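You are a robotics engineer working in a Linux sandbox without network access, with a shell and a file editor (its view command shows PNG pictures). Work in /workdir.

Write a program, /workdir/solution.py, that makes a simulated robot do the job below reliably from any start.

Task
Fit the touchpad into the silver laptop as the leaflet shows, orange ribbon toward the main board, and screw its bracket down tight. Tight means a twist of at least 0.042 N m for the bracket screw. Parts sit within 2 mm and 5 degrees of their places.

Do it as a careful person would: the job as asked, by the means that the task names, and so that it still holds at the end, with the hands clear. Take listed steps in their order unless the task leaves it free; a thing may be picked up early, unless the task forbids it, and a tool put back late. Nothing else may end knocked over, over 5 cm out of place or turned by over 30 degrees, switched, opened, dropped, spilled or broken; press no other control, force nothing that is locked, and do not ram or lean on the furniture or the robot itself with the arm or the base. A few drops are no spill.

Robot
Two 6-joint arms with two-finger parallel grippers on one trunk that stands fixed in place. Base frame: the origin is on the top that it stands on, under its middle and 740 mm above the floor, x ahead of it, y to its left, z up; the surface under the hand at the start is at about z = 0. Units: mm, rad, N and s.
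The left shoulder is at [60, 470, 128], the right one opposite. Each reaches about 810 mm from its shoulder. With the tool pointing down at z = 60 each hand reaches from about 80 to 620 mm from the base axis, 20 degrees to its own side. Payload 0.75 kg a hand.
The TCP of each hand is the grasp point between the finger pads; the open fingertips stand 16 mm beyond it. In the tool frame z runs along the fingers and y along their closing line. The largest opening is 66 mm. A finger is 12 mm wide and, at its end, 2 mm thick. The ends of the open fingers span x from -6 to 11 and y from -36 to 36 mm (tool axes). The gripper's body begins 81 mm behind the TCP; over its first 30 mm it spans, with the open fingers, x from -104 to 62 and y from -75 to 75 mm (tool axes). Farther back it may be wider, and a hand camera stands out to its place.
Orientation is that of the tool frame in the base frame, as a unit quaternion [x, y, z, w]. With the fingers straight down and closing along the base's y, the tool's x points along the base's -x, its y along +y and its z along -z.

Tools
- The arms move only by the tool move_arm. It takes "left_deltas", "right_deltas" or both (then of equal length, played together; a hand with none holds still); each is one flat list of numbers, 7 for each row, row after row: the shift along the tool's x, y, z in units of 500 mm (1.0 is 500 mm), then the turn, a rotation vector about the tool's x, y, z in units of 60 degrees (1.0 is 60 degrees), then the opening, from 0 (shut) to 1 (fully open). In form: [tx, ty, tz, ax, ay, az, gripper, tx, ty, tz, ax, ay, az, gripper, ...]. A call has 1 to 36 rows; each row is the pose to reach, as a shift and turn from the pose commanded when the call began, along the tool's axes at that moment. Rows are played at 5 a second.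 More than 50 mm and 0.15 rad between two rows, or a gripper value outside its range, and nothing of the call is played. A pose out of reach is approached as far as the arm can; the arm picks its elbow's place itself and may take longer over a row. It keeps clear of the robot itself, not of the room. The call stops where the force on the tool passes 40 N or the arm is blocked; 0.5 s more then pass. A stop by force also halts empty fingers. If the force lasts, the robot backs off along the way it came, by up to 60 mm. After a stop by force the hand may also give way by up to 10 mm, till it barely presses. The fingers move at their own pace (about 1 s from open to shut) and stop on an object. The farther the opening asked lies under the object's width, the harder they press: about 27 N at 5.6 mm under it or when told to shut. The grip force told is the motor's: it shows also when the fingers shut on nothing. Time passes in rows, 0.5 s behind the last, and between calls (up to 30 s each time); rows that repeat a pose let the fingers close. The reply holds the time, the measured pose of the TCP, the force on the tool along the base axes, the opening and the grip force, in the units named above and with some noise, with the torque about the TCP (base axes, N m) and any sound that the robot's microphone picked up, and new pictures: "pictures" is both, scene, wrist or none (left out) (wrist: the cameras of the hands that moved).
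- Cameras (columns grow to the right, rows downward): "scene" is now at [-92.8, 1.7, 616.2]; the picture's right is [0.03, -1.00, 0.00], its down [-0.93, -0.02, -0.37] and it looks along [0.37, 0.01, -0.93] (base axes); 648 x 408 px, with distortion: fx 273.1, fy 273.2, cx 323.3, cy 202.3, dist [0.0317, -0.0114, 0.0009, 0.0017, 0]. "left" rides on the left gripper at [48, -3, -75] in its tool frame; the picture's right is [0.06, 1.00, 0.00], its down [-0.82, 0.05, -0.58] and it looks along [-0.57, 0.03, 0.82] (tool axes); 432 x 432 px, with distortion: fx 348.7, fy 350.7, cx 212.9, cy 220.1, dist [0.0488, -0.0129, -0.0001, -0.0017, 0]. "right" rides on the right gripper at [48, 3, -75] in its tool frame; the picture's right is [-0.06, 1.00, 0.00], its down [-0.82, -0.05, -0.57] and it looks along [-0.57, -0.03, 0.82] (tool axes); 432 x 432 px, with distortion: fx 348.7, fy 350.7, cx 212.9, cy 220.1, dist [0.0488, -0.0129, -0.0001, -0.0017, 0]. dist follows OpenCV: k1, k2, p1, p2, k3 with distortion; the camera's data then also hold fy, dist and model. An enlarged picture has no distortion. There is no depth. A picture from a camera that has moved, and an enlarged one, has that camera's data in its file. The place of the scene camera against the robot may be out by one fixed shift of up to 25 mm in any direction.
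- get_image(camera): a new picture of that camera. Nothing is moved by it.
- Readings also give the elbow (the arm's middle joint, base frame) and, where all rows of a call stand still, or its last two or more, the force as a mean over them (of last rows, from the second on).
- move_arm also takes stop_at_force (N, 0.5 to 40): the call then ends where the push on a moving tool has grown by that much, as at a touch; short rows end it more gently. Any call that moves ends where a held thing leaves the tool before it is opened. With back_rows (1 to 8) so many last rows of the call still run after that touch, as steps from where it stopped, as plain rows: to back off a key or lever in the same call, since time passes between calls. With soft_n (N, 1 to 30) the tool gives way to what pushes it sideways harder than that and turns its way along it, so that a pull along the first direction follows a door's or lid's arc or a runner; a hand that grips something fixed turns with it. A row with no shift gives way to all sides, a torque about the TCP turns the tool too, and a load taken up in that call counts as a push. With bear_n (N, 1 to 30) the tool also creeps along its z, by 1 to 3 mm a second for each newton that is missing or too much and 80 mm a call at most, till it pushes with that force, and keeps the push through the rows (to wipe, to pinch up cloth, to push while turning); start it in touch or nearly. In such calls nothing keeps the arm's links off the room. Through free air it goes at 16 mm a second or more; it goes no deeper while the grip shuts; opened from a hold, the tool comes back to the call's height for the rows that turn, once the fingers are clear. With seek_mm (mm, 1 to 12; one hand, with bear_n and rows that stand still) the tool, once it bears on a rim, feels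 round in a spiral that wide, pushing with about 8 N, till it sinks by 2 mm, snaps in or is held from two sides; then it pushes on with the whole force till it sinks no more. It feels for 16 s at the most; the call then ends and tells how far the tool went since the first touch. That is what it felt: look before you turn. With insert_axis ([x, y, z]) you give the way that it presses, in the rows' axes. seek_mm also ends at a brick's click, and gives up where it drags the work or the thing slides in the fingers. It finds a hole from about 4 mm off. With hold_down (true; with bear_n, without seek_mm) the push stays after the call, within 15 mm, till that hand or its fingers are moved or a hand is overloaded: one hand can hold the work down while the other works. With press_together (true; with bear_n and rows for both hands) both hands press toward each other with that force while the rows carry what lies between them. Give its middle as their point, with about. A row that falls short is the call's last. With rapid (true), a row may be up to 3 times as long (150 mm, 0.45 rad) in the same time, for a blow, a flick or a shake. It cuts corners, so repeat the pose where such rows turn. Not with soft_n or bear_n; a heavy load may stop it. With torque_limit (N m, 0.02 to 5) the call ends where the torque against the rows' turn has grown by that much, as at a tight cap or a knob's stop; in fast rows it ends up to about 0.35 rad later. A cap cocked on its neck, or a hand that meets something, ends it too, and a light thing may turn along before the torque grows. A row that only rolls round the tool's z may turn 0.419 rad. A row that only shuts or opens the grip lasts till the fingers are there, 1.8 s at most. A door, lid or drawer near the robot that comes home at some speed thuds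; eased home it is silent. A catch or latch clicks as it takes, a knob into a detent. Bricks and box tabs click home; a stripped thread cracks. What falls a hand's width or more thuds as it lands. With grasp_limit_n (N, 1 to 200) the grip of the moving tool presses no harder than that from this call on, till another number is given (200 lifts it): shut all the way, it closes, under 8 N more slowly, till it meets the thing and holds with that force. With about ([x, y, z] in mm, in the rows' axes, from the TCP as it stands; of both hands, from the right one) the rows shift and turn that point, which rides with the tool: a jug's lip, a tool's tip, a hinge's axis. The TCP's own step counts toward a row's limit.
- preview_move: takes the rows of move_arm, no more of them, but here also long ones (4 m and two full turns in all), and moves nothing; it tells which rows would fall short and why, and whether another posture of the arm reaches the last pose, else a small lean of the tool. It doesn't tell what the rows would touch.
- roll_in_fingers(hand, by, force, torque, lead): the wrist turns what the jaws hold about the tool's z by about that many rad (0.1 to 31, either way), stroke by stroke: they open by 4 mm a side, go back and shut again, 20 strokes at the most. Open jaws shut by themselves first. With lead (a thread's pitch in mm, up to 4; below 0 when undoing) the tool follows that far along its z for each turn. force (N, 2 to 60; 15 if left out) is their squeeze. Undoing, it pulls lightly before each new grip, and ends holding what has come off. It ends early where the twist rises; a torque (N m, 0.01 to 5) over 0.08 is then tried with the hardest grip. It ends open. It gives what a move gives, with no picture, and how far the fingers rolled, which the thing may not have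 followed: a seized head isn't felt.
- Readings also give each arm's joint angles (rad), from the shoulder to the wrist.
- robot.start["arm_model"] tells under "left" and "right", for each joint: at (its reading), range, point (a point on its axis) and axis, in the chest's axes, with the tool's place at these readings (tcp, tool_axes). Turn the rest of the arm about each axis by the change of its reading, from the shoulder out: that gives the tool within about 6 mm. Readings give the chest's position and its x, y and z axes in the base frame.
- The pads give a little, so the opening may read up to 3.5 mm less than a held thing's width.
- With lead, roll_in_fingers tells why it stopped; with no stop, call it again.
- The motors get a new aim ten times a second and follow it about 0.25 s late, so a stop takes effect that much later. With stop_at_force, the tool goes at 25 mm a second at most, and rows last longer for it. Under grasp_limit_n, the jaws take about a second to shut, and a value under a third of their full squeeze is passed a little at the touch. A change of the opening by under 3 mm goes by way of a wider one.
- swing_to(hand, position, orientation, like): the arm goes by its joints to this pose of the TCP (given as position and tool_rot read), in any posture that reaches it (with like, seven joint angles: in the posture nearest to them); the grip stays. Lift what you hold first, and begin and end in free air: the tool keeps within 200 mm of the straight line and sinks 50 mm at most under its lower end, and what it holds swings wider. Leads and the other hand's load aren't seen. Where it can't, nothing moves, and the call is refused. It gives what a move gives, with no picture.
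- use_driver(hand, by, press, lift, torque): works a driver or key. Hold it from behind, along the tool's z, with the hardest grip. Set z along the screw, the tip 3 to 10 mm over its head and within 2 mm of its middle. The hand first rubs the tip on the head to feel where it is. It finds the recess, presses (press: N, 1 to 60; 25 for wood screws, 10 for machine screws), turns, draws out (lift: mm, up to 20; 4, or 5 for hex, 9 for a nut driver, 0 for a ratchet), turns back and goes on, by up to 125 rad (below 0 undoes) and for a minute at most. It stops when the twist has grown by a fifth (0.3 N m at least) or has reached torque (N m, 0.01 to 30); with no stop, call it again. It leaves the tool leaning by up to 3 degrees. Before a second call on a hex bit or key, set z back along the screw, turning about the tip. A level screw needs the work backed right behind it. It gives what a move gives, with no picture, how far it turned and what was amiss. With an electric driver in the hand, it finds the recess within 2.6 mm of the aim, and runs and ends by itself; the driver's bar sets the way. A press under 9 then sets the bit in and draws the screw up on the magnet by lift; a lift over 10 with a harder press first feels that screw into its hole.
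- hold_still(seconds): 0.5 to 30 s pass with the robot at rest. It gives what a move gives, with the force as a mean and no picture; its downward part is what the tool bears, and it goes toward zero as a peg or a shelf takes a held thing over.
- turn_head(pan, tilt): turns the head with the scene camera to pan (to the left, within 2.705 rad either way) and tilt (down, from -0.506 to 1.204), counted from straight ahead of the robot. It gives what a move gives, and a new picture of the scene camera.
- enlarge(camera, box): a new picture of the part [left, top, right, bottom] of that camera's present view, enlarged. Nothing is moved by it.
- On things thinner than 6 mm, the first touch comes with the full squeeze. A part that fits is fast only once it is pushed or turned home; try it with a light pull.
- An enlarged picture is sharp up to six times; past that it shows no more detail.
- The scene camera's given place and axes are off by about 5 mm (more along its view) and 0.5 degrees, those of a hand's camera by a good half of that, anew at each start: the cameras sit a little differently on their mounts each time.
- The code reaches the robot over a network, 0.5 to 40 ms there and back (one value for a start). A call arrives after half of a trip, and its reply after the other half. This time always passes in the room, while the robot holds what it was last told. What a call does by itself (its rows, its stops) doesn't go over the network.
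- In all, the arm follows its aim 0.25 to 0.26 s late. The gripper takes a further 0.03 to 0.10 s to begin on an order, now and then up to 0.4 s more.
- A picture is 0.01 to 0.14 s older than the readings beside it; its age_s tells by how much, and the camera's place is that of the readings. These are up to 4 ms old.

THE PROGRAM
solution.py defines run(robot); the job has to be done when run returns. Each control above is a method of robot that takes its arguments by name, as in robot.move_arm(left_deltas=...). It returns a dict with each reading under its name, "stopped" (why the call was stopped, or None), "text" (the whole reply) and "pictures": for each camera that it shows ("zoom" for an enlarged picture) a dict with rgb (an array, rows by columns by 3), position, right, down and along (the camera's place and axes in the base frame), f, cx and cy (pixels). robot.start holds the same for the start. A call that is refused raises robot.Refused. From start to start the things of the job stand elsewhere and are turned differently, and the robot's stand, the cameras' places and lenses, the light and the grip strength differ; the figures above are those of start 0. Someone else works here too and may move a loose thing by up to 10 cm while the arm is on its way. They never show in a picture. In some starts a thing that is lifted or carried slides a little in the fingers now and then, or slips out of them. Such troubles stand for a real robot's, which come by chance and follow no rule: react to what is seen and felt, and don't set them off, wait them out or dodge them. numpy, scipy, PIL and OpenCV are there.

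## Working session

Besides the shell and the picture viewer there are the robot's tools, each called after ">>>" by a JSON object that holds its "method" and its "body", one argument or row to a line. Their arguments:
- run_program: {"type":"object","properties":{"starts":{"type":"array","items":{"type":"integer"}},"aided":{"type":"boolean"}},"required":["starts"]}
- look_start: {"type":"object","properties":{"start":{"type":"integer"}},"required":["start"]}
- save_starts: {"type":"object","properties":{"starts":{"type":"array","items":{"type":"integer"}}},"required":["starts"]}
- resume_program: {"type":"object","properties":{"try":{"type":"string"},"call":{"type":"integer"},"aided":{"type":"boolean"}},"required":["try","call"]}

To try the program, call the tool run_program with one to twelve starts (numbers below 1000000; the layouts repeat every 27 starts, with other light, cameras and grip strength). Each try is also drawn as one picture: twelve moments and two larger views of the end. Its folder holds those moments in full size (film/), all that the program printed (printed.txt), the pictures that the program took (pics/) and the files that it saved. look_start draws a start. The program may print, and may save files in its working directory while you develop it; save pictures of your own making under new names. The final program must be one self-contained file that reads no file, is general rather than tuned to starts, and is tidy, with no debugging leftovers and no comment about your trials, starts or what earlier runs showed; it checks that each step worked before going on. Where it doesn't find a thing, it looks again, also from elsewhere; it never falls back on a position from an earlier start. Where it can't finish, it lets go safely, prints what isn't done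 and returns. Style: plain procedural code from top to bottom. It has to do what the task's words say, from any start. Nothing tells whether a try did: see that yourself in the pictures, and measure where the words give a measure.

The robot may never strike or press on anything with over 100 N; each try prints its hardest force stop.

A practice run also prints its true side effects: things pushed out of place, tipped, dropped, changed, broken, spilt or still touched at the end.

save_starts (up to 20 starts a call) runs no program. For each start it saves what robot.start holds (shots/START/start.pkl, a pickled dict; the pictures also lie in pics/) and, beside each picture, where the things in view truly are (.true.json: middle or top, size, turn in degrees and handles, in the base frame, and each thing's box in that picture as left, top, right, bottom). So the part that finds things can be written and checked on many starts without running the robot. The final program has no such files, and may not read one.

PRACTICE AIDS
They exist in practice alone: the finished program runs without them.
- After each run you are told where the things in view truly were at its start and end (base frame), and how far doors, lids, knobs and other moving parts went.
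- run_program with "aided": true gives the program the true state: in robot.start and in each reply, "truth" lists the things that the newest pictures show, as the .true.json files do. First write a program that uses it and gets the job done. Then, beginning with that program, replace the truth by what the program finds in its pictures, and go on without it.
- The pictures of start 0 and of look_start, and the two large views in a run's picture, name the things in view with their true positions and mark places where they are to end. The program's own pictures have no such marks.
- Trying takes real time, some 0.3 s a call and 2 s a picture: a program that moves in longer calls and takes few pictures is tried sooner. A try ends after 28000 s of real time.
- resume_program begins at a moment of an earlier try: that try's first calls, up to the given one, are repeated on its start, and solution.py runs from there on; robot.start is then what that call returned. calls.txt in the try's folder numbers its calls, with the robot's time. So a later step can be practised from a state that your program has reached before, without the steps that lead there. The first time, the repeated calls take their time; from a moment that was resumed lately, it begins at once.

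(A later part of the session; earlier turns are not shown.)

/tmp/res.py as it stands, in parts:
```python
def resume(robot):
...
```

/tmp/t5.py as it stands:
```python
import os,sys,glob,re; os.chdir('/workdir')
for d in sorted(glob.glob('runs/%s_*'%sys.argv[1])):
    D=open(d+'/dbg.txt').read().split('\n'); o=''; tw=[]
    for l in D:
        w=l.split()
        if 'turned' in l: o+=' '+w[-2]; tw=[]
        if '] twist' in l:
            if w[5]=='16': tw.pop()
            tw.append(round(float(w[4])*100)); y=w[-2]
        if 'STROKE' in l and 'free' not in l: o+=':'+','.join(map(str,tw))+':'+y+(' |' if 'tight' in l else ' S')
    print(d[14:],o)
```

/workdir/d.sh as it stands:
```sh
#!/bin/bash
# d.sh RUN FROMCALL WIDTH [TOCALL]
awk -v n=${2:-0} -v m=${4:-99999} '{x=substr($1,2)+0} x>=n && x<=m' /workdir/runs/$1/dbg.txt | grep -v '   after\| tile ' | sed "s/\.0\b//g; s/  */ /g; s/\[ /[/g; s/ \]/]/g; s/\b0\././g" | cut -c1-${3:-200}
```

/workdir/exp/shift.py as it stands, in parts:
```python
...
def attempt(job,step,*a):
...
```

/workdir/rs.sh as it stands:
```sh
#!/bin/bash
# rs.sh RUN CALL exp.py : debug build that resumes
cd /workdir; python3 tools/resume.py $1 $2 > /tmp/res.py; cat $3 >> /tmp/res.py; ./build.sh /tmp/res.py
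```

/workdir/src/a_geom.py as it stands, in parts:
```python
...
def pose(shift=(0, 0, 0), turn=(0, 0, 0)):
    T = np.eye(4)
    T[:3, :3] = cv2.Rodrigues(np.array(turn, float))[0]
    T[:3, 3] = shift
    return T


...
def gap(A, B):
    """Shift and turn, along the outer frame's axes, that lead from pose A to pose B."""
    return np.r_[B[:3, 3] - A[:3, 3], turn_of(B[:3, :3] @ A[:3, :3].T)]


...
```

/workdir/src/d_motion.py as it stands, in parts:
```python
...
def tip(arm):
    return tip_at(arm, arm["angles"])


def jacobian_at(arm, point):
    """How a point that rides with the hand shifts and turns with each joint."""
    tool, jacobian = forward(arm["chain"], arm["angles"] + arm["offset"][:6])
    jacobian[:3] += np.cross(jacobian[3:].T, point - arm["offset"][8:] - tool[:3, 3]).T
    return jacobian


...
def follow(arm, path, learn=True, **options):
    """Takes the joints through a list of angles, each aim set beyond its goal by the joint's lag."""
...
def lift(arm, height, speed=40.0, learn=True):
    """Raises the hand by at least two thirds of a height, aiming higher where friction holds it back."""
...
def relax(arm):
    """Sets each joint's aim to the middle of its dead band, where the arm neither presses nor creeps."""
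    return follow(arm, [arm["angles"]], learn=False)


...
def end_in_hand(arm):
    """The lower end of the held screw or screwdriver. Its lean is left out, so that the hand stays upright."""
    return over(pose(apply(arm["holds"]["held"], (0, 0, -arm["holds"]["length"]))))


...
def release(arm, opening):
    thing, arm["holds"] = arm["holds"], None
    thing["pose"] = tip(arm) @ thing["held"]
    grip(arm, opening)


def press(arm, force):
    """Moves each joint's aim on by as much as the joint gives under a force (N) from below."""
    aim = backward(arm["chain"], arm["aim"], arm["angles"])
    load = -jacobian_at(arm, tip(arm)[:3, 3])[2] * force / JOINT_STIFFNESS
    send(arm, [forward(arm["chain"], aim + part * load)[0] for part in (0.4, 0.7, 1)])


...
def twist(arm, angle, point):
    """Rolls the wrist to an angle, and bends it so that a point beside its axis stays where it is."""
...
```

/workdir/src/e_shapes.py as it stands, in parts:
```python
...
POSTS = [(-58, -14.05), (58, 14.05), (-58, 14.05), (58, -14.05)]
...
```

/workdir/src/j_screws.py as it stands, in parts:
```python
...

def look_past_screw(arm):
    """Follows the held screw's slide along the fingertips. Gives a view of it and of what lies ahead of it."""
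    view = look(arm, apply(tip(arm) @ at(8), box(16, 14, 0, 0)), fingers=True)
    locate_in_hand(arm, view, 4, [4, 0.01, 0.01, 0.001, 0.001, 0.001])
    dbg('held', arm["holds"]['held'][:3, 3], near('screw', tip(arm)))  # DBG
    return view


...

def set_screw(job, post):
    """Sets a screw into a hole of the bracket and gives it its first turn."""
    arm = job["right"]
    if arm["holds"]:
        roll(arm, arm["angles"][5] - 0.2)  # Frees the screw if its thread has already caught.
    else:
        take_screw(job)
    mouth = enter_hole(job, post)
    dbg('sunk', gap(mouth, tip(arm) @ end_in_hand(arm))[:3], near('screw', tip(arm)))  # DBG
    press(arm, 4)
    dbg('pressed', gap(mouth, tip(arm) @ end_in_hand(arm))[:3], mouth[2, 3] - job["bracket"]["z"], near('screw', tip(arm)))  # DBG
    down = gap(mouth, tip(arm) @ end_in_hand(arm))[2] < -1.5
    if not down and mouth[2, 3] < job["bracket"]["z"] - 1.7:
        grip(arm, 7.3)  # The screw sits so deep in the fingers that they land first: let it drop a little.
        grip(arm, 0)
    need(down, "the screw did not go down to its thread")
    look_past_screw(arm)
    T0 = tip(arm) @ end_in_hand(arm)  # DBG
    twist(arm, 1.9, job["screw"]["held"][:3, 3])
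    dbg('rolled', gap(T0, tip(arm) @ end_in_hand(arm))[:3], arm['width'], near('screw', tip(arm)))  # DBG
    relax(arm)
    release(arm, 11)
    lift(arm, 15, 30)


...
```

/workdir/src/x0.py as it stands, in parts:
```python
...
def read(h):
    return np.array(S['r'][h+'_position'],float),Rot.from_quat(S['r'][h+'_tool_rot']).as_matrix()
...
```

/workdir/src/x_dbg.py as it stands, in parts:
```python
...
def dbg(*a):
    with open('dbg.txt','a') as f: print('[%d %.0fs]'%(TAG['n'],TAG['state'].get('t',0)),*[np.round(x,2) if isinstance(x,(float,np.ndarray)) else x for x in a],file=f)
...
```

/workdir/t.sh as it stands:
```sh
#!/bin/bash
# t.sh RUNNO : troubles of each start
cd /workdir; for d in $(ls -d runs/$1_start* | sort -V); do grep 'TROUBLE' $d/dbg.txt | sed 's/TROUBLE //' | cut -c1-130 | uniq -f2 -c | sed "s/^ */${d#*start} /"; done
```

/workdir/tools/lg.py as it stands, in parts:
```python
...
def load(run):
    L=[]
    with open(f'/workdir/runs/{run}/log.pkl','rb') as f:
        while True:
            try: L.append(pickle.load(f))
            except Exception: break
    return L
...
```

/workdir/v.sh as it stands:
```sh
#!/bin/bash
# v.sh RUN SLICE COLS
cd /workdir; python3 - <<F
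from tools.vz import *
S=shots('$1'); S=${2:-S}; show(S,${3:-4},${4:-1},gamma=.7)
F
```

>>> {"method": "run_program", "body": {
  "starts": [72,73,74,75,76,77],
  "aided": true
}}

```text
start 72: the program ran to its end; ended at 204 s after 218 calls; force stops 0; side effects: none; picture: runs/074_start72/film.png
truly, at the start (base frame, mm): green touchpad middle [254.0, 337.0, 14.0], turned -74.0 degrees; touchpad bracket middle [166.0, 318.0, 16.0], turned -79.0 degrees; small screwdriver middle [299.0, -267.0, 76.0], turned -97.0 degrees; leaflet middle [492.0, -45.0, 133.0], turned -87.0 degrees; screwdriver stand middle [298.0, -266.0, 23.0], turned -97.0 degrees; screw rack middle [175.0, -215.0, 7.0], turned -95.0 degrees; silver laptop middle [208.0, 30.0, 10.0], turned -90.0 degrees; parts board middle [210.0, 327.0, 6.0], turned -77.0 degrees; duct tape middle [530.0, -390.0, 24.0], turned -90.0 degrees; mug middle [520.0, 430.0, 48.0], turned 60.0 degrees
truly, at the end (base frame, mm): green touchpad middle [117.0, 70.0, 17.0], turned -89.0 degrees; touchpad bracket middle [166.0, 318.0, 16.0], turned -79.0 degrees; small screwdriver middle [299.0, -267.0, 76.0], turned -97.0 degrees; screwdriver stand middle [298.0, -266.0, 23.0], turned -97.0 degrees; parts board middle [210.0, 327.0, 6.0], turned -77.0 degrees; screw rack middle [175.0, -215.0, 7.0], turned -95.0 degrees; mug middle [520.0, 430.0, 48.0], turned 60.0 degrees; duct tape middle [530.0, -390.0, 24.0], turned -90.0 degrees; leaflet middle [492.0, -45.0, 133.0], turned -87.0 degrees; blue drive carton middle [250.0, -560.0, 9.0], turned -95.0 degrees; silver laptop middle [202.0, 30.0, 10.0], turned -90.0 degrees; green memory carton middle [110.0, -570.0, 9.0], turned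 -86.0 degrees
Stopped, because the touchpad slipped out of the fingers. Not done: fit the touchpad, fit the bracket, measure the right arm, set screw 1, check screw 1, set screw 2, check screw 2, set screw 3, check screw 3, set screw 4, check screw 4, tighten screw 1, tighten screw 2, tighten screw 3, tighten screw 4, put the screwdriver back, take the hands clear.

start 73: the program ran to its end; ended at 1284 s after 940 calls; force stops 0; side effects: none; picture: runs/074_start73/film.png
truly, at the start (base frame, mm): green touchpad middle [227.0, 295.0, 14.0], turned -87.0 degrees; touchpad bracket middle [137.0, 295.0, 16.0], turned -92.0 degrees; leaflet middle [482.0, 33.0, 133.0], turned -92.0 degrees; small screwdriver middle [197.0, -251.0, 76.0], turned -95.0 degrees; silver laptop middle [208.0, 30.0, 10.0], turned -90.0 degrees; screwdriver stand middle [197.0, -250.0, 23.0], turned -95.0 degrees; parts board middle [182.0, 295.0, 6.0], turned -90.0 degrees; duct tape middle [530.0, -390.0, 24.0], turned -90.0 degrees; screw rack middle [10.0, -238.0, 7.0], turned -78.0 degrees; mug middle [520.0, 430.0, 48.0], turned 60.0 degrees; blue drive carton middle [250.0, -560.0, 9.0], turned -95.0 degrees
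truly, at the end (base frame, mm): green touchpad middle [139.0, 31.0, 11.0], turned -90.0 degrees; touchpad bracket middle [139.0, 31.0, 18.0], turned -90.0 degrees; small screwdriver middle [197.0, -250.0, 76.0], turned -92.0 degrees; screwdriver stand middle [196.0, -250.0, 23.0], turned -95.0 degrees; parts board middle [182.0, 295.0, 6.0], turned -90.0 degrees; mug middle [520.0, 430.0, 48.0], turned 60.0 degrees; duct tape middle [530.0, -390.0, 24.0], turned -90.0 degrees; blue drive carton middle [250.0, -560.0, 9.0], turned -95.0 degrees; leaflet middle [482.0, 33.0, 133.0], turned -92.0 degrees; silver laptop middle [208.0, 31.0, 10.0], turned -90.0 degrees; screw rack middle [10.0, -238.0, 7.0], turned -78.0 degrees; green memory carton middle [110.0, -570.0, 9.0], turned -86.0 degrees
truly, parts that move: flat brown box left front ear turns from 90 (shut) to 0 (open) degrees: -0 at the start, -0 to -0 on the way, -0 at the end; flat brown box left side turns from 90 (shut) to 0 (open) degrees: 0 at the start, 0 to 0 on the way, 0 at the end
The touchpad and its bracket are in, and the four screws are tight.

start 74: the program ran to its end; ended at 328 s after 326 calls; force stops 0; side effects: none; picture: runs/074_start74/film.png
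truly, at the start (base frame, mm): green touchpad middle [302.0, 369.0, 14.0], turned -59.0 degrees; touchpad bracket middle [223.0, 327.0, 16.0], turned -64.0 degrees; small screwdriver middle [226.0, -237.0, 76.0], turned -93.0 degrees; leaflet middle [497.0, -32.0, 133.0], turned -82.0 degrees; silver laptop middle [208.0, 30.0, 10.0], turned -90.0 degrees; duct tape middle [530.0, -390.0, 24.0], turned -90.0 degrees; screwdriver stand middle [225.0, -236.0, 23.0], turned -93.0 degrees; parts board middle [262.0, 348.0, 6.0], turned -62.0 degrees; screw rack middle [95.0, -285.0, 7.0], turned -81.0 degrees; blue drive carton middle [250.0, -560.0, 9.0], turned -95.0 degrees; mug middle [520.0, 430.0, 48.0], turned 60.0 degrees; green memory carton middle [110.0, -570.0, 9.0], turned -86.0 degrees
truly, at the end (base frame, mm): green touchpad middle [140.0, 29.0, 11.0], turned -90.0 degrees; touchpad bracket middle [140.0, 29.0, 18.0], turned -90.0 degrees; bracket screw middle [152.0, -29.0, 17.0], turned -139.0 degrees; small screwdriver middle [226.0, -237.0, 76.0], turned -93.0 degrees; parts board middle [262.0, 348.0, 6.0], turned -62.0 degrees; screwdriver stand middle [225.0, -236.0, 23.0], turned -93.0 degrees; screw rack middle [95.0, -284.0, 7.0], turned -81.0 degrees; mug middle [520.0, 430.0, 48.0], turned 60.0 degrees; duct tape middle [530.0, -390.0, 24.0], turned -90.0 degrees; leaflet middle [497.0, -32.0, 133.0], turned -82.0 degrees; blue drive carton middle [250.0, -560.0, 9.0], turned -95.0 degrees; silver laptop middle [209.0, 30.0, 10.0], turned -90.0 degrees; green memory carton middle [110.0, -570.0, 9.0], turned -86.0 degrees
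truly, parts that move: flat brown box left side turns from 90 (shut) to 0 (open) degrees: 0 at the start, 0 to 0 on the way, 0 at the end; flat brown box left back ear turns from 90 (shut) to 0 (open) degrees: 0 at the start, 0 to 0 on the way, 0 at the end
Stopped, because a screw does not stand upright in its hole. Not done: check screw 2, set screw 3, check screw 3, set screw 4, check screw 4, tighten screw 1, tighten screw 2, tighten screw 3, tighten screw 4, put the screwdriver back, take the hands clear.

start 75: the program ran to its end; ended at 1418 s after 1016 calls; force stops 0; side effects: none; picture: runs/074_start75/film.png
truly, at the start (base frame, mm): green touchpad middle [287.0, 302.0, 14.0], turned -101.0 degrees; touchpad bracket middle [200.0, 325.0, 16.0], turned -106.0 degrees; small screwdriver middle [284.0, -200.0, 76.0], turned -117.0 degrees; leaflet middle [480.0, -74.0, 133.0], turned -93.0 degrees; screwdriver stand middle [283.0, -199.0, 23.0], turned -117.0 degrees; silver laptop middle [208.0, 30.0, 10.0], turned -90.0 degrees; duct tape middle [530.0, -390.0, 24.0], turned -90.0 degrees; screw rack middle [79.0, -252.0, 7.0], turned -62.0 degrees; parts board middle [244.0, 313.0, 6.0], turned -104.0 degrees; blue drive carton middle [250.0, -560.0, 9.0], turned -95.0 degrees; green memory carton middle [110.0, -570.0, 9.0], turned -86.0 degrees; mug middle [520.0, 430.0, 48.0], turned 60.0 degrees
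truly, at the end (base frame, mm): green touchpad middle [140.0, 29.0, 11.0], turned -90.0 degrees; touchpad bracket middle [139.0, 29.0, 18.0], turned -90.0 degrees; small screwdriver middle [283.0, -198.0, 76.0], turned -116.0 degrees; parts board middle [244.0, 313.0, 6.0], turned -104.0 degrees; screwdriver stand middle [284.0, -198.0, 23.0], turned -117.0 degrees; mug middle [520.0, 430.0, 48.0], turned 60.0 degrees; leaflet middle [480.0, -74.0, 133.0], turned -93.0 degrees; duct tape middle [530.0, -390.0, 24.0], turned -90.0 degrees; screw rack middle [79.0, -252.0, 7.0], turned -62.0 degrees; blue drive carton middle [250.0, -560.0, 9.0], turned -95.0 degrees; silver laptop middle [208.0, 29.0, 10.0], turned -90.0 degrees; green memory carton middle [110.0, -570.0, 9.0], turned -86.0 degrees
truly, parts that move: flat brown box left front ear turns from 90 (shut) to 0 (open) degrees: -0 at the start, -0 to -0 on the way, -0 at the end; flat brown box left side turns from 90 (shut) to 0 (open) degrees: 0 at the start, 0 to 0 on the way, 0 at the end; flat brown box left back ear turns from 90 (shut) to 0 (open) degrees: 0 at the start, 0 to 0 on the way, 0 at the end
The touchpad and its bracket are in, and the four screws are tight.

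start 76: the program ran to its end; ended at 1838 s after 1323 calls; force stops 0; side effects: none; picture: runs/074_start76/film.png
truly, at the start (base frame, mm): green touchpad middle [108.0, 329.0, 14.0], turned -85.0 degrees; touchpad bracket middle [18.0, 325.0, 16.0], turned -90.0 degrees; leaflet middle [493.0, 64.0, 133.0], turned -80.0 degrees; small screwdriver middle [354.0, -252.0, 76.0], turned -102.0 degrees; silver laptop middle [208.0, 30.0, 10.0], turned -90.0 degrees; screwdriver stand middle [354.0, -251.0, 23.0], turned -102.0 degrees; screw rack middle [172.0, -268.0, 7.0], turned -93.0 degrees; duct tape middle [530.0, -390.0, 24.0], turned -90.0 degrees; mug middle [520.0, 430.0, 48.0], turned 60.0 degrees; parts board middle [63.0, 327.0, 6.0], turned -88.0 degrees
truly, at the end (base frame, mm): green touchpad middle [138.0, 28.0, 11.0], turned -90.0 degrees; touchpad bracket middle [138.0, 27.0, 18.0], turned -90.0 degrees; small screwdriver middle [355.0, -250.0, 76.0], turned -97.0 degrees; screwdriver stand middle [354.0, -249.0, 23.0], turned -101.0 degrees; screw rack middle [173.0, -268.0, 7.0], turned -93.0 degrees; mug middle [520.0, 430.0, 48.0], turned 60.0 degrees; leaflet middle [493.0, 64.0, 133.0], turned -80.0 degrees; duct tape middle [530.0, -390.0, 24.0], turned -90.0 degrees; blue drive carton middle [250.0, -560.0, 9.0], turned -95.0 degrees; parts board middle [63.0, 327.0, 6.0], turned -88.0 degrees; silver laptop middle [208.0, 28.0, 10.0], turned -90.0 degrees; green memory carton middle [110.0, -570.0, 9.0], turned -86.0 degrees
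truly, parts that move: flat brown box left side turns from 90 (shut) to 0 (open) degrees: 0 at the start, 0 to 0 on the way, 0 at the end; flat brown box left back ear turns from 90 (shut) to 0 (open) degrees: 0 at the start, 0 to 0 on the way, 0 at the end; flat brown box left lid wing turns from 90 (shut) to 0 (open) degrees: 0 at the start, 0 to 0 on the way, 0 at the end
The touchpad and its bracket are in, and the four screws are tight.

start 77: the program ran to its end; ended at 1161 s after 799 calls; force stops 0; side effects: none; picture: runs/074_start77/film.png
truly, at the start (base frame, mm): green touchpad middle [282.0, 303.0, 14.0], turned -87.0 degrees; touchpad bracket middle [192.0, 303.0, 16.0], turned -92.0 degrees; leaflet middle [483.0, 10.0, 133.0], turned -101.0 degrees; small screwdriver middle [231.0, -229.0, 76.0], turned -64.0 degrees; silver laptop middle [208.0, 30.0, 10.0], turned -90.0 degrees; screwdriver stand middle [230.0, -229.0, 23.0], turned -64.0 degrees; parts board middle [237.0, 303.0, 6.0], turned -90.0 degrees; screw rack middle [104.0, -273.0, 7.0], turned -91.0 degrees; duct tape middle [530.0, -390.0, 24.0], turned -90.0 degrees; mug middle [520.0, 430.0, 48.0], turned 60.0 degrees
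truly, at the end (base frame, mm): green touchpad middle [139.0, 30.0, 11.0], turned -90.0 degrees; touchpad bracket middle [139.0, 30.0, 18.0], turned -90.0 degrees; small screwdriver middle [231.0, -229.0, 76.0], turned -61.0 degrees; screwdriver stand middle [230.0, -229.0, 23.0], turned -64.0 degrees; parts board middle [237.0, 303.0, 6.0], turned -90.0 degrees; mug middle [520.0, 430.0, 48.0], turned 60.0 degrees; screw rack middle [104.0, -273.0, 7.0], turned -92.0 degrees; duct tape middle [530.0, -390.0, 24.0], turned -90.0 degrees; blue drive carton middle [250.0, -560.0, 9.0], turned -95.0 degrees; leaflet middle [483.0, 10.0, 133.0], turned -101.0 degrees; silver laptop middle [208.0, 30.0, 10.0], turned -90.0 degrees; green memory carton middle [110.0, -570.0, 9.0], turned -86.0 degrees
truly, parts that move: flat brown box left side turns from 90 (shut) to 0 (open) degrees: 0 at the start, 0 to 0 on the way, 0 at the end; flat brown box left front ear turns from 90 (shut) to 0 (open) degrees: -0 at the start, -0 to -0 on the way, -0 at the end; flat brown box left back ear turns from 90 (shut) to 0 (open) degrees: 0 at the start, 0 to 0 on the way, 0 at the end
The touchpad and its bracket are in, and the four screws are tight.
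```

```bash
cd /workdir; ./t.sh 074 | cut -c1-110; python3 /tmp/t5.py 074; ./d.sh 074_start72 10 130 95 | grep -v "tile\|grasp" | head -50
```

```text
72 1 [37 26s] SHOVE pad [80. 10.] -0.28 fit_part
72 1 [37 26s] SHOVE seat [-15.  38.] -0.09 fit_part
72 8 [65 55s] fit_part the touchpad slipped out of the fingers
73 1 [36 27s] SHOVE pad [78. 18.] 0.01 fit_part
73 1 [85 71s] SHOVE bracket [ 19. -55.] -0.15 fit_part
73 1 [166 142s] SHOVE rack [84. 50.] 0.24 set_screw
73 1 [303 323s] SHOVE rack [ 57. -11.] -0.29 set_screw
73 1 [440 490s] SHOVE stand [-49.  16.] -0.25 drive_screw
74 1 [37 27s] SHOVE pad [ -3. -41.] 0.16 fit_part
74 1 [80 66s] SHOVE bracket [ 39. -22.] 0.24 fit_part
74 1 [166 138s] SHOVE rack [-19.  37.] 0.2 set_screw
74 8 [307 314s] check_screw a screw does not stand upright in its hole
75 1 [38 29s] SHOVE pad [ 69. -52.] 0.21 fit_part
75 1 [91 80s] SHOVE bracket [-62. -45.] 0.22 fit_part
75 1 [156 135s] SHOVE rack [ 2. 83.] -0.17 set_screw
75 1 [234 231s] SHOVE seat [ 80. -15.] 0.08 set_screw
75 1 [281 290s] set_screw the hand's camera did not see what it expected at the bracket
75 1 [305 337s] SHOVE rack [ 56. -23.] 0.01 set_screw
75 1 [419 500s] SHOVE stand [ 40. -51.] -0.27 drive_screw
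75 1 [476 577s] drive_screw the screwdriver slid in the fingers
75 1 [576 736s] SHOVE seat [ 4. 55.] -0.07 drive_screw
75 1 [604 771s] drive_screw the hand's camera did not see what it expected at the bracket
75 2 [630 823s] drive_screw the screwdriver slid in the fingers
75 1 [967 1352s] SHOVE stand [ 67. -63.] -0.28 put_driver_back
75 1 [985 1372s] put_driver_back the hand's camera did not see what it expected at the screwdriver's stand
76 1 [38 28s] SHOVE pad [ 56. -24.] 0.0 fit_part
76 1 [78 66s] SHOVE bracket [ 48. -43.] 0.27 fit_part
76 1 [169 148s] SHOVE rack [10. 43.] 0.15 set_screw
76 1 [312 333s] SHOVE rack [-12. -50.] 0.06 set_screw
76 1 [418 491s] SHOVE stand [-51. -74.] -0.12 drive_screw
76 1 [474 577s] drive_screw the bit did not go into the screw's head
76 1 [762 1015s] drive_screw the screwdriver slid in the fingers
76 2 [896 1190s] drive_screw the bit did not go into the screw's head
77 1 [35 26s] SHOVE pad [-20.  55.] -0.02 fit_part
77 1 [74 62s] SHOVE bracket [40. 82.] -0.29 fit_part
77 1 [145 122s] SHOVE rack [-40.  26.] 0.1 set_screw
77 1 [252 273s] SHOVE rack [ 2. 52.] -0.13 set_screw
77 1 [352 423s] SHOVE stand [23. 71.] 0.25 drive_screw
72 
73  y45:6,7,10,18:y-10 | y12:3,6,8,10,16:y12 | y-10:7,10,16:y-10 | y40:11,18:y13 |
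74 
75  y69:5,6,10,14:y14 | y63:16,12:y35 | y69:5,8,14:y28 | y77:9,13,11:y35 |
76  y57:8,8,10:y14 | y57:4,11,10:y15 | y55:9,13,12:y12 | y60:12,12:y33 |
77  y54:6,9,10:y12 | y44:11,10,16:y3 | y47:7,14,13:y5 | y41:17,15:y13 |
[10 8s] locate laptop .72 1 [-6.45 -1.17 15.49 .21 .14 2.52] @ [133.55 42.83 24.79]
[14 10s] locate screwdriver's stand .71 .98 [-10.27 7.13 16.15 .29 -.04 10.2] @ [291.73 -252.87 24.15]
[18 11s] locate touchpad .45 .96 [-10.49 -10.77 18.21 -.12 -.25 -2.71] @ [247.51 349.23 34.21]
[21 13s] locate bracket .67 1 [-7.26 -9.26 16.02 .16 .23 -.12] @ [160.74 330.74 29.22]
[21 13s] STEP measure the left arm 24
[27 20s] locate laptop .79 1 [-5.29 -16.4 2.84 -1.08 1.57 -.53] @ [128.25 26.42 12.14]
[32 23s] fingers .76 .97 [1.64 -1.61 -.64 .01 .07 .21]
[34 24s] locate laptop .75 1 [1.12 -2.05 -.11 -.03 -.04 .19] @ [134.67 40.78 9.19]
[37 26s] locate laptop .74 1 [.76 .5 -.48 .1 .07 -.02] @ [134.3 43.32 8.82]
[37 26s] STEP fit the touchpad 38
[37 26s] TROUBLE SHOVE pad [80. 10.] -.28 fit_part
[37 26s] TROUBLE SHOVE seat [-15. 38.] -.09 fit_part
[42 31s] locate touchpad .07 .26 [-19.42 -2.82 -77.78 6.64 -22.02 10.9] @ [307.78 356.13 -61.78]
[42 31s] locate touchpad .18 .99 [-78.35 -8.9 1.01 .2 .24 15.92] @ [248.86 350.05 17.01]
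[48 37s] locate touchpad .46 1 [.08 .02 .29 -.15 -.37 .1] @ [248.93 350.07 17.3]
[51 39s] locate touchpad .47 1 [-.3 .09 -.59 .15 .22 -.11] @ [248.63 350.16 16.72]
[54 42s] locate touchpad .45 .97 [-.14 -.08 .2 -.1 -.02 .05] @ [248.49 350.09 16.91]
[56 44s] grab touchpad 52.8 [4.92 1.21 -3.83 .31 .08 .14]
[64 52s] locate touchpad 1 .92 [.04 -.16 -3.1 -.59 -.32 .27] @ [117.76 85.48 27.11]
[64 52s] locate laptop 0 0 [.26 2.99 . . . .] @ [119.52 89.37 9.3]
[65 55s] STOP ['heard: thud', 'stopped in row 8 (left hand): the held thing left the tool; the commanded pose is now the measured 
[65 55s] TROUBLE fit_part the touchpad slipped out of the fingers
[71 58s] locate touchpad .31 1 [-.14 1.06 9.6 1.34 -9.71 4.61] @ [117.04 85.3 19.6]
[75 60s] locate touchpad .45 1 [-.15 -.25 -. -.02 .01 -.02] @ [116.89 85.05 19.6]
[78 62s] locate touchpad .49 .99 [-.31 .31 -.23 -.06 -.06 -.07] @ [116.58 85.36 19.37]
[81 65s] locate touchpad .47 .97 [-.12 -.19 .07 .02 .04 .07] @ [116.46 85.17 19.43]
[90 77s] grab touchpad 55.9 [3.14 2.85 -5.01 -.43 -.01 .14]
[91 78s] TROUBLE fit_part the touchpad slipped out of the fingers
```

```bash
cd /workdir; ./d.sh 074_start74 245 150 310 | grep -v "tile\|grasp" | head -50; grep "twist" runs/074_start73/dbg.txt | sed -n 4,12p | cut -c1-120; ./v.sh 074_start74 "[s for s in S if 265<=s['n']<=308][-12:]" 4 1
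```

```text
[245 217s] locate screw 1 1 [-.28 -.57 . . . -.] @ [119.27 71.89 21.51]
[245 217s] held [1.72 -. -2.97] [125, 88, 17] y83 t0
[246 225s] rolled [.91 .71 -1.98] 5.8 [125, 88, 17] y-172 t0
[249 228s] STEP check screw 1 289
[252 234s] locate bracket .24 .83 [-.66 .45 .14 .1 -.18 .11] @ [134.97 15.35 14.74]
[252 234s] locate screw's head .77 .95 [-.21 .51 -. . . -.] @ [120.22 73.74 20.3]
[252 234s] STARTED [-.21 .51] [125, 88, 17] y-172 t0
[252 234s] STEP set screw 2 295
[261 242s] locate screw rack .49 1 [.84 .77 -.52 -.06 -.04 -.16] @ [96.34 -300.85 8.21]
[264 245s] locate screw rack .22 1 [-1.12 .05 .52 -.22 .14 .17] @ [95.22 -300.81 8.73]
[264 245s] locate screw's head .69 1 [.02 -.05 .01 -. . -.] @ [92.49 -284.97 17.49]
[265 247s] tap -4 [-.16 .1 3.37] 3.7 .29
[266 250s] tap 1 [-.14 .48 -.92] 9.3 .41
[267 252s] tap 2.52 [-.84 -.75 -1.01] 21.7 .24
[268 255s] tap 2.61 [.62 .28 -.86] 19.8 .33
[270 259s] tap -1.5 [.73 .87 2.18] 2.9 .35
[283 267s] locate screw .82 .91 [-.07 .15 .05 -. -. -.] @ [92.51 -284.46 16.72]
[284 268s] pinch 5.8 [-.43 -.52 .12] t0 [93, -268, 14] y-81 t6
[291 280s] locate screw 1 1 [-.15 -.24 . . . -.] @ [145.23 -50.29 35.06]
[291 280s] held [2.16 -. -3.16] [149, -34, 32] y78 t5
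[291 280s] locate hole .78 .92 [.12 -1.35 -. . -. -.] @ [149.64 -43.87 14.6]
[292 282s] tap -4 [-.56 -.49 4.48] 3.4 .13
[293 285s] tap 1 [.02 .23 -.39] 4.9 .21
[294 287s] tap 1.99 [-.13 .41 -.52] 8.9 .13
[295 290s] tap 2.12 [.56 -.16 -.53] 8.5 .24
[296 292s] tap 1.9 [-1.33 .24 -.4] 8.9 .18
[297 295s] tap 1.9 [-.49 -.04 -1.14] 3.4 .31
[297 295s] sunk [-.49 -.04 -1.14] [152, -29, 19] y63 t20
[298 296s] pressed [-.4 -.6 -3.03] -.53 [153, -30, 17] y63 t20
[300 297s] locate screw 1 .35 [.88 1.41 -.01 . -. .] @ [149.97 -43.14 19.23]
[300 297s] locate screw .89 1 [-1.48 -2.37 .02 . . -.] @ [147.61 -46.92 19.25]
[300 297s] held [-.63 -.04 -3.17] [153, -30, 17] y63 t20
[301 305s] rolled [1.21 2.08 -.46] 5.8 [153, -29, 18] y-170 t29
[304 308s] STEP check screw 2 395
[307 314s] locate bracket .42 .98 [.69 -1.53 .41 .13 -.01 .36] @ [135.67 13.83 15.01]
[307 314s] locate screw's head .69 .59 [-2.9 -.86 -. -. -. .] @ [147.67 -44.82 20.3]
[307 314s] TROUBLE check_screw a screw does not stand upright in its hole
[310 316s] locate bracket .41 .99 [-.1 . .32 .15 -.01 -.09] @ [135.57 13.83 14.92]
[310 316s] locate screw's head .65 .68 [-2.92 -.96 . . -. .] @ [147.46 -44.94 20.3]
[310 316s] TROUBLE check_screw a screw does not stand upright in its hole
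[584 700s] twist -0.95 0.176 8 [ 0.  -9.6  8.3] [125, 87, 14] y-10 t0
[665 846s] twist 0.55 0.031 8 [-0.1  0.7 12.3] [125, -28, 17] y12 t0
[674 856s] twist 0.82 0.059 8 [ 0.7  0.4 10.6] [125, -28, 17] y12 t0
[683 865s] twist 1.06 0.077 8 [ 0.6  0.3 10.5] [125, -28, 17] y12 t0
[692 874s] twist 1.31 0.098 8 [ 0.1  0.4 10. ] [125, -28, 17] y12 t0
[701 883s] twist 1.56 0.160 8 [-0.2 -4.7  9.1] [125, -28, 17] y12 t0
[791 1052s] twist -1.59 0.068 8 [-1.5 -6.6  8.9] [125, 88, 14] y-10 t0
[800 1062s] twist -1.33 0.096 8 [ 1.8  9.5 14.8] [125, 89, 14] y-10 t0
[809 1071s] twist -1.08 0.161 8 [-0.6 -8.7  8.5] [125, 89, 14] y-10 t0
```

View /tmp/a.png

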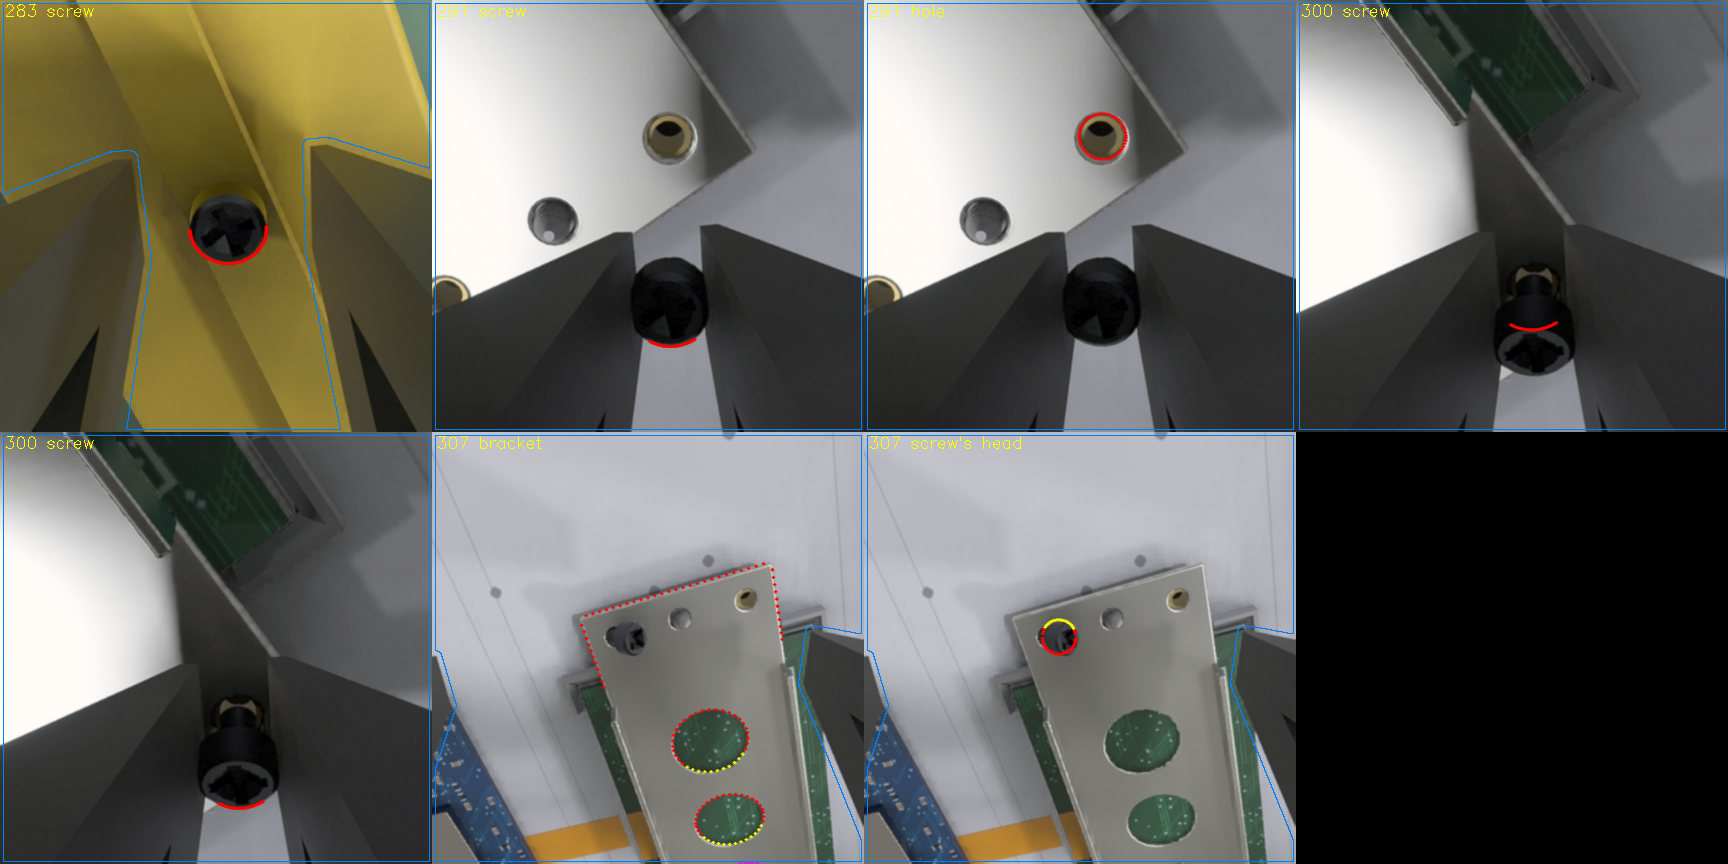

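```bash
cd /workdir; cat > /tmp/t6.py <<'E'
import os,sys,glob,re; os.chdir('/workdir')
import numpy as np
R=[]
for d in sorted(glob.glob('runs/%s_*'%sys.argv[1])):
    if not os.path.exists(d+'/dbg.txt'): continue
    r=None
    for l in open(d+'/dbg.txt'):
        t=re.findall(r' t(\d+)\s*$',l); t=int(t[0]) if t else -1
        v=[float(x) for x in re.findall(r'-?\d+\.\d*',l)]
        if '] pinch' in l: r=dict(d=d[5:],n=l.split()[0][1:],pinch=t,off=v[1:4],held=[],taps=0,sunk=[],pressed=[],dz=[])
        elif r is None: continue
        elif '] held' in l: r['held'].append((v[0],t))
        elif '] tap' in l: r['taps']+=1
        elif '] sunk' in l: r['sunk'].append(t)
        elif '] pressed' in l: r['pressed'].append(t); r['dz'].append(v[:4])
        elif '] rolled' in l: r['rolled']=t; R.append(r); r=None
print(len(R))
for k in('pinch','rolled'): print(k,np.bincount([max(0,r[k]) for r in R]))
for k in('sunk','pressed'): print(k,np.bincount([max(0,r[k][-1]) for r in R]))
print('dx',np.histogram([r['held'][-1][0]-r['held'][0][0] for r in R],np.arange(-3,3.1,.5))[0])
for r in R:
    if max(r['pinch'],*r['sunk'],*r['pressed'],r['rolled'])>int(sys.argv[2]) or abs(r['held'][-1][0]-r['held'][0][0])>1: print(*[str(v).replace(' ','') for v in r.values()])
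E
python3 /tmp/t6.py '0[67][0-9]' 7
```

```text
271
pinch [93 89 27 15  8  5 11 11  5  3  2  1  0  0  0  1]
rolled [268   1   0   1   0   0   0   0   0   0   0   0   0   0   0   0   0   0
   0   0   0   0   0   0   0   0   0   0   0   1]
sunk [227  19   9   7   3   3   2   0   0   0   0   0   0   0   0   0   0   0
   0   0   1]
pressed [266   3   0   0   0   0   1   0   0   0   0   0   0   0   0   0   0   0
   0   0   1]
dx [  1   0   2   4  31 165  67   1   0   0   0   0]
061_start26 379 8 [-0.76,-0.99,-0.14] [(2.39,5)] 5 [0] [0] [[-0.13,-0.27,2.1]] 0
061_start29 175 9 [-0.81,-0.49,0.14] [(2.66,8)] 5 [3] [0] [[0.52,-0.02,2.45]] 0
063_start34 325 9 [0.69,-0.82,0.39] [(1.01,8),(0.47,0)] 5 [0] [0] [[0.35,0.15,-2.14,0.49]] 0
066_start46 348 10 [-0.51,-0.47,0.38] [(2.08,0),(0.81,0)] 7 [0] [0] [[-0.06,0.2,-2.42,-2.04]] 0
066_start46 407 0 [-0.85,0.3,-0.21] [(2.18,1),(0.64,0)] 6 [0] [0] [[0.38,0.59,-2.36,-2.06]] 0
066_start47 337 1 [-0.46,0.05,-0.21] [(2.26,2),(1.87,0),(0.98,0)] 12 [3] [0] [[-0.34,-0.21,-2.36,-0.44]] 0
066_start49 296 8 [-0.15,-0.56,-0.21] [(1.54,6),(1.44,0)] 5 [0] [0] [[-0.41,-0.3,-1.94,-0.04]] 0
066_start51 302 8 [0.85,-0.69,0.28] [(0.77,6),(0.64,0)] 6 [0] [0] [[0.01,-0.72,-2.21,-1.22]] 0
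068_start48 257 7 [0.01,-0.32,-0.15] [(1.64,6),(0.33,0)] 5 [0] [0] [[-0.46,0.06,-2.24,-1.36]] 0
068_start49 209 15 [0.25,-0.28,0.33] [(1.29,15),(0.85,0)] 6 [0] [1] [[0.17,-0.42,-2.24,-0.45]] 0
068_start49 255 10 [0.19,-0.26,0.18] [(1.38,6),(1.14,0)] 6 [0] [0] [[0.09,-0.35,-1.92,-0.61]] 0
068_start59 232 0 [-0.58,-0.23,0.0] [(2.15,1),(1.13,0)] 6 [0] [0] [[-0.12,0.38,-2.28,-0.12]] 0
068_start61 155 9 [0.14,-0.09,-0.05] [(1.89,4),(1.88,0)] 6 [5] [0] [[-0.3,-0.55,-2.01,-0.89]] 0
068_start61 308 0 [0.35,-0.48,0.28] [(1.23,1),(-0.32,0)] 7 [0] [0] [[0.81,-3.47,-2.82,-1.07]] 0
073_start62 193 8 [0.51,0.55,0.11] [(1.09,7),(1.35,0)] 4 [0] [0] [[-0.02,-0.13,-1.79,0.28]] 0
073_start69 250 8 [-0.21,0.48,-0.27] [(1.89,8),(1.9,6)] 4 [6] [6] [[0.1,0.08,-1.78,0.13]] 0
073_start80 270 11 [-1.19,-0.67,-0.2] [(2.34,10),(2.07,0)] 5 [6] [0] [[-0.37,-0.28,-2.26,-0.96]] 0
074_start74 284 6 [-0.43,-0.52,0.12] [(2.16,5),(-0.63,20)] 6 [20] [20] [[-0.4,-0.6,-3.03,-0.53]] 29
```

```bash
cd /workdir; python3 - <<'E'
from tools.vz import *
import re,os
X=[]
for d in sorted(glob.glob('runs/06[68]_*')+glob.glob('runs/07[34]_*')):
    if not os.path.exists(d+'/dbg.txt'): continue
    L={l['n']:l for l in load(d[5:])}; h=None; g=None
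    for l in open(d+'/dbg.txt'):
        if 'tighten' in l: break
        v=[float(x) for x in re.findall(r'-?\d+\.\d*',l)]
        if '] pressed' in l: g=v[:3]
        if 'TROUBLE' in l: g=None
        if '] held' in l:
            n=int(l.split()[0][1:])
            if g: T=tip(L[n]['arms']['right']); X.append((round(T[:2,0]@g[:2]+v[0]-h,1),round(T[:2,1]@g[:2],1),d[5:],n))
            h=v[0]; g=None
x=np.array([a[0] for a in X]); print(len(x),x.mean(),x.std()); X.sort(); print([(float(a),float(b),c,d) for a,b,c,d in X[:8]+X[-5:]])
E
```

```text
162 -0.6222222222222222 0.4925368946511445
[(-4.3, 2.3, '068_start61', 324), (-3.5, -0.0, '074_start74', 300), (-1.6, -0.3, '073_start68', 223), (-1.5, -0.9, '068_start57', 318), (-1.5, -0.4, '068_start48', 272), (-1.3, -0.2, '066_start42', 183), (-1.2, -0.6, '068_start53', 413), (-1.2, -0.4, '068_start53', 352), (0.1, -0.1, '073_start71', 334), (0.1, 0.0, '066_start50', 169), (0.1, 0.0, '073_start62', 207), (0.1, 0.0, '073_start69', 263), (0.1, 0.2, '066_start52', 289)]
```

```bash
cd /workdir; python3 - <<'E'
from tools.ed import *
sub('j_screws.py','''def set_screw(job''','''def straighten(arm, mouth):
    """If the held screw has tipped in its hole, bends the wrist until the head is back over the mouth."""
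    for _ in range(5):
        look_past_screw(arm)
        along = tip(arm)[:2, 0]
        lean = gap(mouth, arm["holds"]["pose"])[:2] @ along
        dbg('lean', lean, gap(mouth, tip(arm) @ end_in_hand(arm))[:3])  # DBG
        if -1.6 < lean < 0.8:
            return
        bend = np.linalg.solve(jacobian_at(arm, tip(arm)[:3, 3])[:2, 3:5], -0.8 * lean * along)
        follow(arm, arm["angles"] + np.outer((0.3, 0.6, 1), np.r_[0, 0, 0, bend, 0]), learn=False)
        press(arm, 4)


def set_screw(job''','''    look_past_screw(arm)
    T0 =''','''    straighten(arm, mouth)
    T0 =''')
E
cat > exp/str.py <<'E'
def run(robot):
    job=resume(robot); arm=job['right']
    mouth=pose((.4,.6,3.03))@tip(arm)@end_in_hand(arm)
    straighten(arm,mouth)
    twist(arm, 1.9, job["screw"]["held"][:3, 3])
    relax(arm)
    release(arm, 11)
    lift(arm, 15, 30)
    print(attempt(job,check_screw,POSTS[1]))
    print(open('dbg.txt').read()[:2500])
E
./rs.sh 074_start74 298 exp/str.py;  ./d.sh 074_start72 90 150 130 | grep -v "tile\|grasp" | head -20; grep "STOP" runs/074_start72/dbg.txt | cut -c1-330 | head -3; ./v.sh 074_start72 "[s for s in S if 64<=s['n']<=110][:8]" 4 1
```

```text
[90 77s] grab touchpad 55.9 [3.14 2.85 -5.01 -.43 -.01 .14]
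[91 78s] TROUBLE fit_part the touchpad slipped out of the fingers
[97 82s] locate touchpad .33 1 [-10.75 .05 9.61 1.84 -9.6 -.17] @ [115.61 84.6 19.61]
[101 84s] locate touchpad .45 1 [-.15 -.13 .04 -.08 -.05 -.03] @ [115.46 84.47 19.65]
[104 86s] locate touchpad .48 1 [-.08 .14 -.4 -.14 -.11 .05] @ [115.38 84.61 19.24]
[107 89s] locate touchpad .46 .96 [-.19 -.17 -.11 .05 .15 -.02] @ [115.2 84.44 19.13]
[116 101s] grab touchpad 55.9 [3.76 2.14 -4.16 -.33 -.16 -.34]
[117 103s] TROUBLE fit_part the touchpad slipped out of the fingers
[122 106s] locate touchpad .33 1 [-8.93 -.54 9.83 2.21 -9.4 .63] @ [116.41 84.11 19.83]
[126 108s] locate touchpad .45 1 [-.11 -.23 -.38 -.03 -.14 .03] @ [116.3 83.88 19.45]
[129 110s] locate touchpad .48 1 [-.33 .02 -.05 -.1 .11 .03] @ [115.96 83.9 19.4]
[65 55s] STOP ['heard: thud', 'stopped in row 8 (left hand): the held thing left the tool; the commanded pose is now the measured one'] [116.71  79.5  158.62] [1.3 0.5 2.8]
```

>>> {"method": "resume_program", "body": {
  "try": "074_start74",
  "call": 298,
  "aided": true
}}

```text
start 74: the program ran to its end; ended at 320 s after 17 calls; force stops 0; side effects: none; picture: runs/075_start74/film.png
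truly, at the start (base frame, mm): green touchpad middle [302.0, 369.0, 14.0], turned -59.0 degrees; touchpad bracket middle [223.0, 327.0, 16.0], turned -64.0 degrees; small screwdriver middle [226.0, -237.0, 76.0], turned -93.0 degrees; leaflet middle [497.0, -32.0, 133.0], turned -82.0 degrees; silver laptop middle [208.0, 30.0, 10.0], turned -90.0 degrees; duct tape middle [530.0, -390.0, 24.0], turned -90.0 degrees; screwdriver stand middle [225.0, -236.0, 23.0], turned -93.0 degrees; parts board middle [262.0, 348.0, 6.0], turned -62.0 degrees; screw rack middle [95.0, -285.0, 7.0], turned -81.0 degrees; blue drive carton middle [250.0, -560.0, 9.0], turned -95.0 degrees; mug middle [520.0, 430.0, 48.0], turned 60.0 degrees; green memory carton middle [110.0, -570.0, 9.0], turned -86.0 degrees
truly, at the end (base frame, mm): green touchpad middle [138.0, 28.0, 11.0], turned -90.0 degrees; touchpad bracket middle [139.0, 29.0, 18.0], turned -90.0 degrees; bracket screw middle [124.0, 86.0, 17.0], turned -172.0 degrees; bracket screw middle [153.0, -30.0, 17.0], turned 164.0 degrees; silver laptop middle [208.0, 29.0, 10.0], turned -90.0 degrees; screwdriver stand middle [225.0, -236.0, 23.0], turned -93.0 degrees; small screwdriver middle [226.0, -237.0, 76.0], turned -93.0 degrees; screw rack middle [95.0, -284.0, 7.0], turned -81.0 degrees; parts board middle [262.0, 348.0, 6.0], turned -62.0 degrees; leaflet middle [497.0, -32.0, 133.0], turned -82.0 degrees; mug middle [520.0, 430.0, 48.0], turned 60.0 degrees
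truly, parts that move: flat brown box left side turns from 90 (shut) to 0 (open) degrees: 0 at the start, 0 to 0 on the way, 0 at the end; flat brown box left back ear turns from 90 (shut) to 0 (open) degrees: 0 at the start, 0 to 0 on the way, 0 at the end
None
[300 297s] locate screw 1.0 0.35 [ 0.87  1.4  -0.01  0.    0.   -0.  ] @ [150.35 -43.06  19.14]
[300 297s] locate screw 0.89 1.0 [-1.49 -2.38  0.01  0.    0.   -0.  ] @ [147.99 -46.83  19.17]
[300 297s] held [-0.64 -0.04 -3.17] [153, -30, 17] y63 t20
[300 297s] lean -3.2 [-1.5  -2.89 -3.1 ]
[304 300s] locate screw 1.0 1.0 [-0. -0.  0.  0.  0.  0.] @ [148.32 -45.63  19.18]
[304 300s] held [-0.65 -0.04 -3.17] [153, -28, 17] y63 t21
[304 300s] lean -2.01 [-1.14 -1.64 -3.08]
[308 303s] locate screw 1.0 1.0 [-0.17 -0.27 -0.    0.    0.    0.  ] @ [148.78 -45.4   18.92]
[308 303s] held [-0.97 -0.04 -3.18] [154, -28, 17] y63 t19
[308 303s] lean -1.56 [-0.64 -1.38 -3.35]
[315 320s] locate bracket 0.43 1.0 [-0.39 -2.17  0.27  0.14 -0.02  0.26] @ [134.59  13.18  14.87]
[315 320s] locate screw's head 0.78 0.95 [ 0.07  0.17 -0.   -0.    0.   -0.  ] @ [149.46 -44.46  20.3 ]
[315 320s] STARTED [0.07 0.17] [153, -30, 17] y164 t0
```

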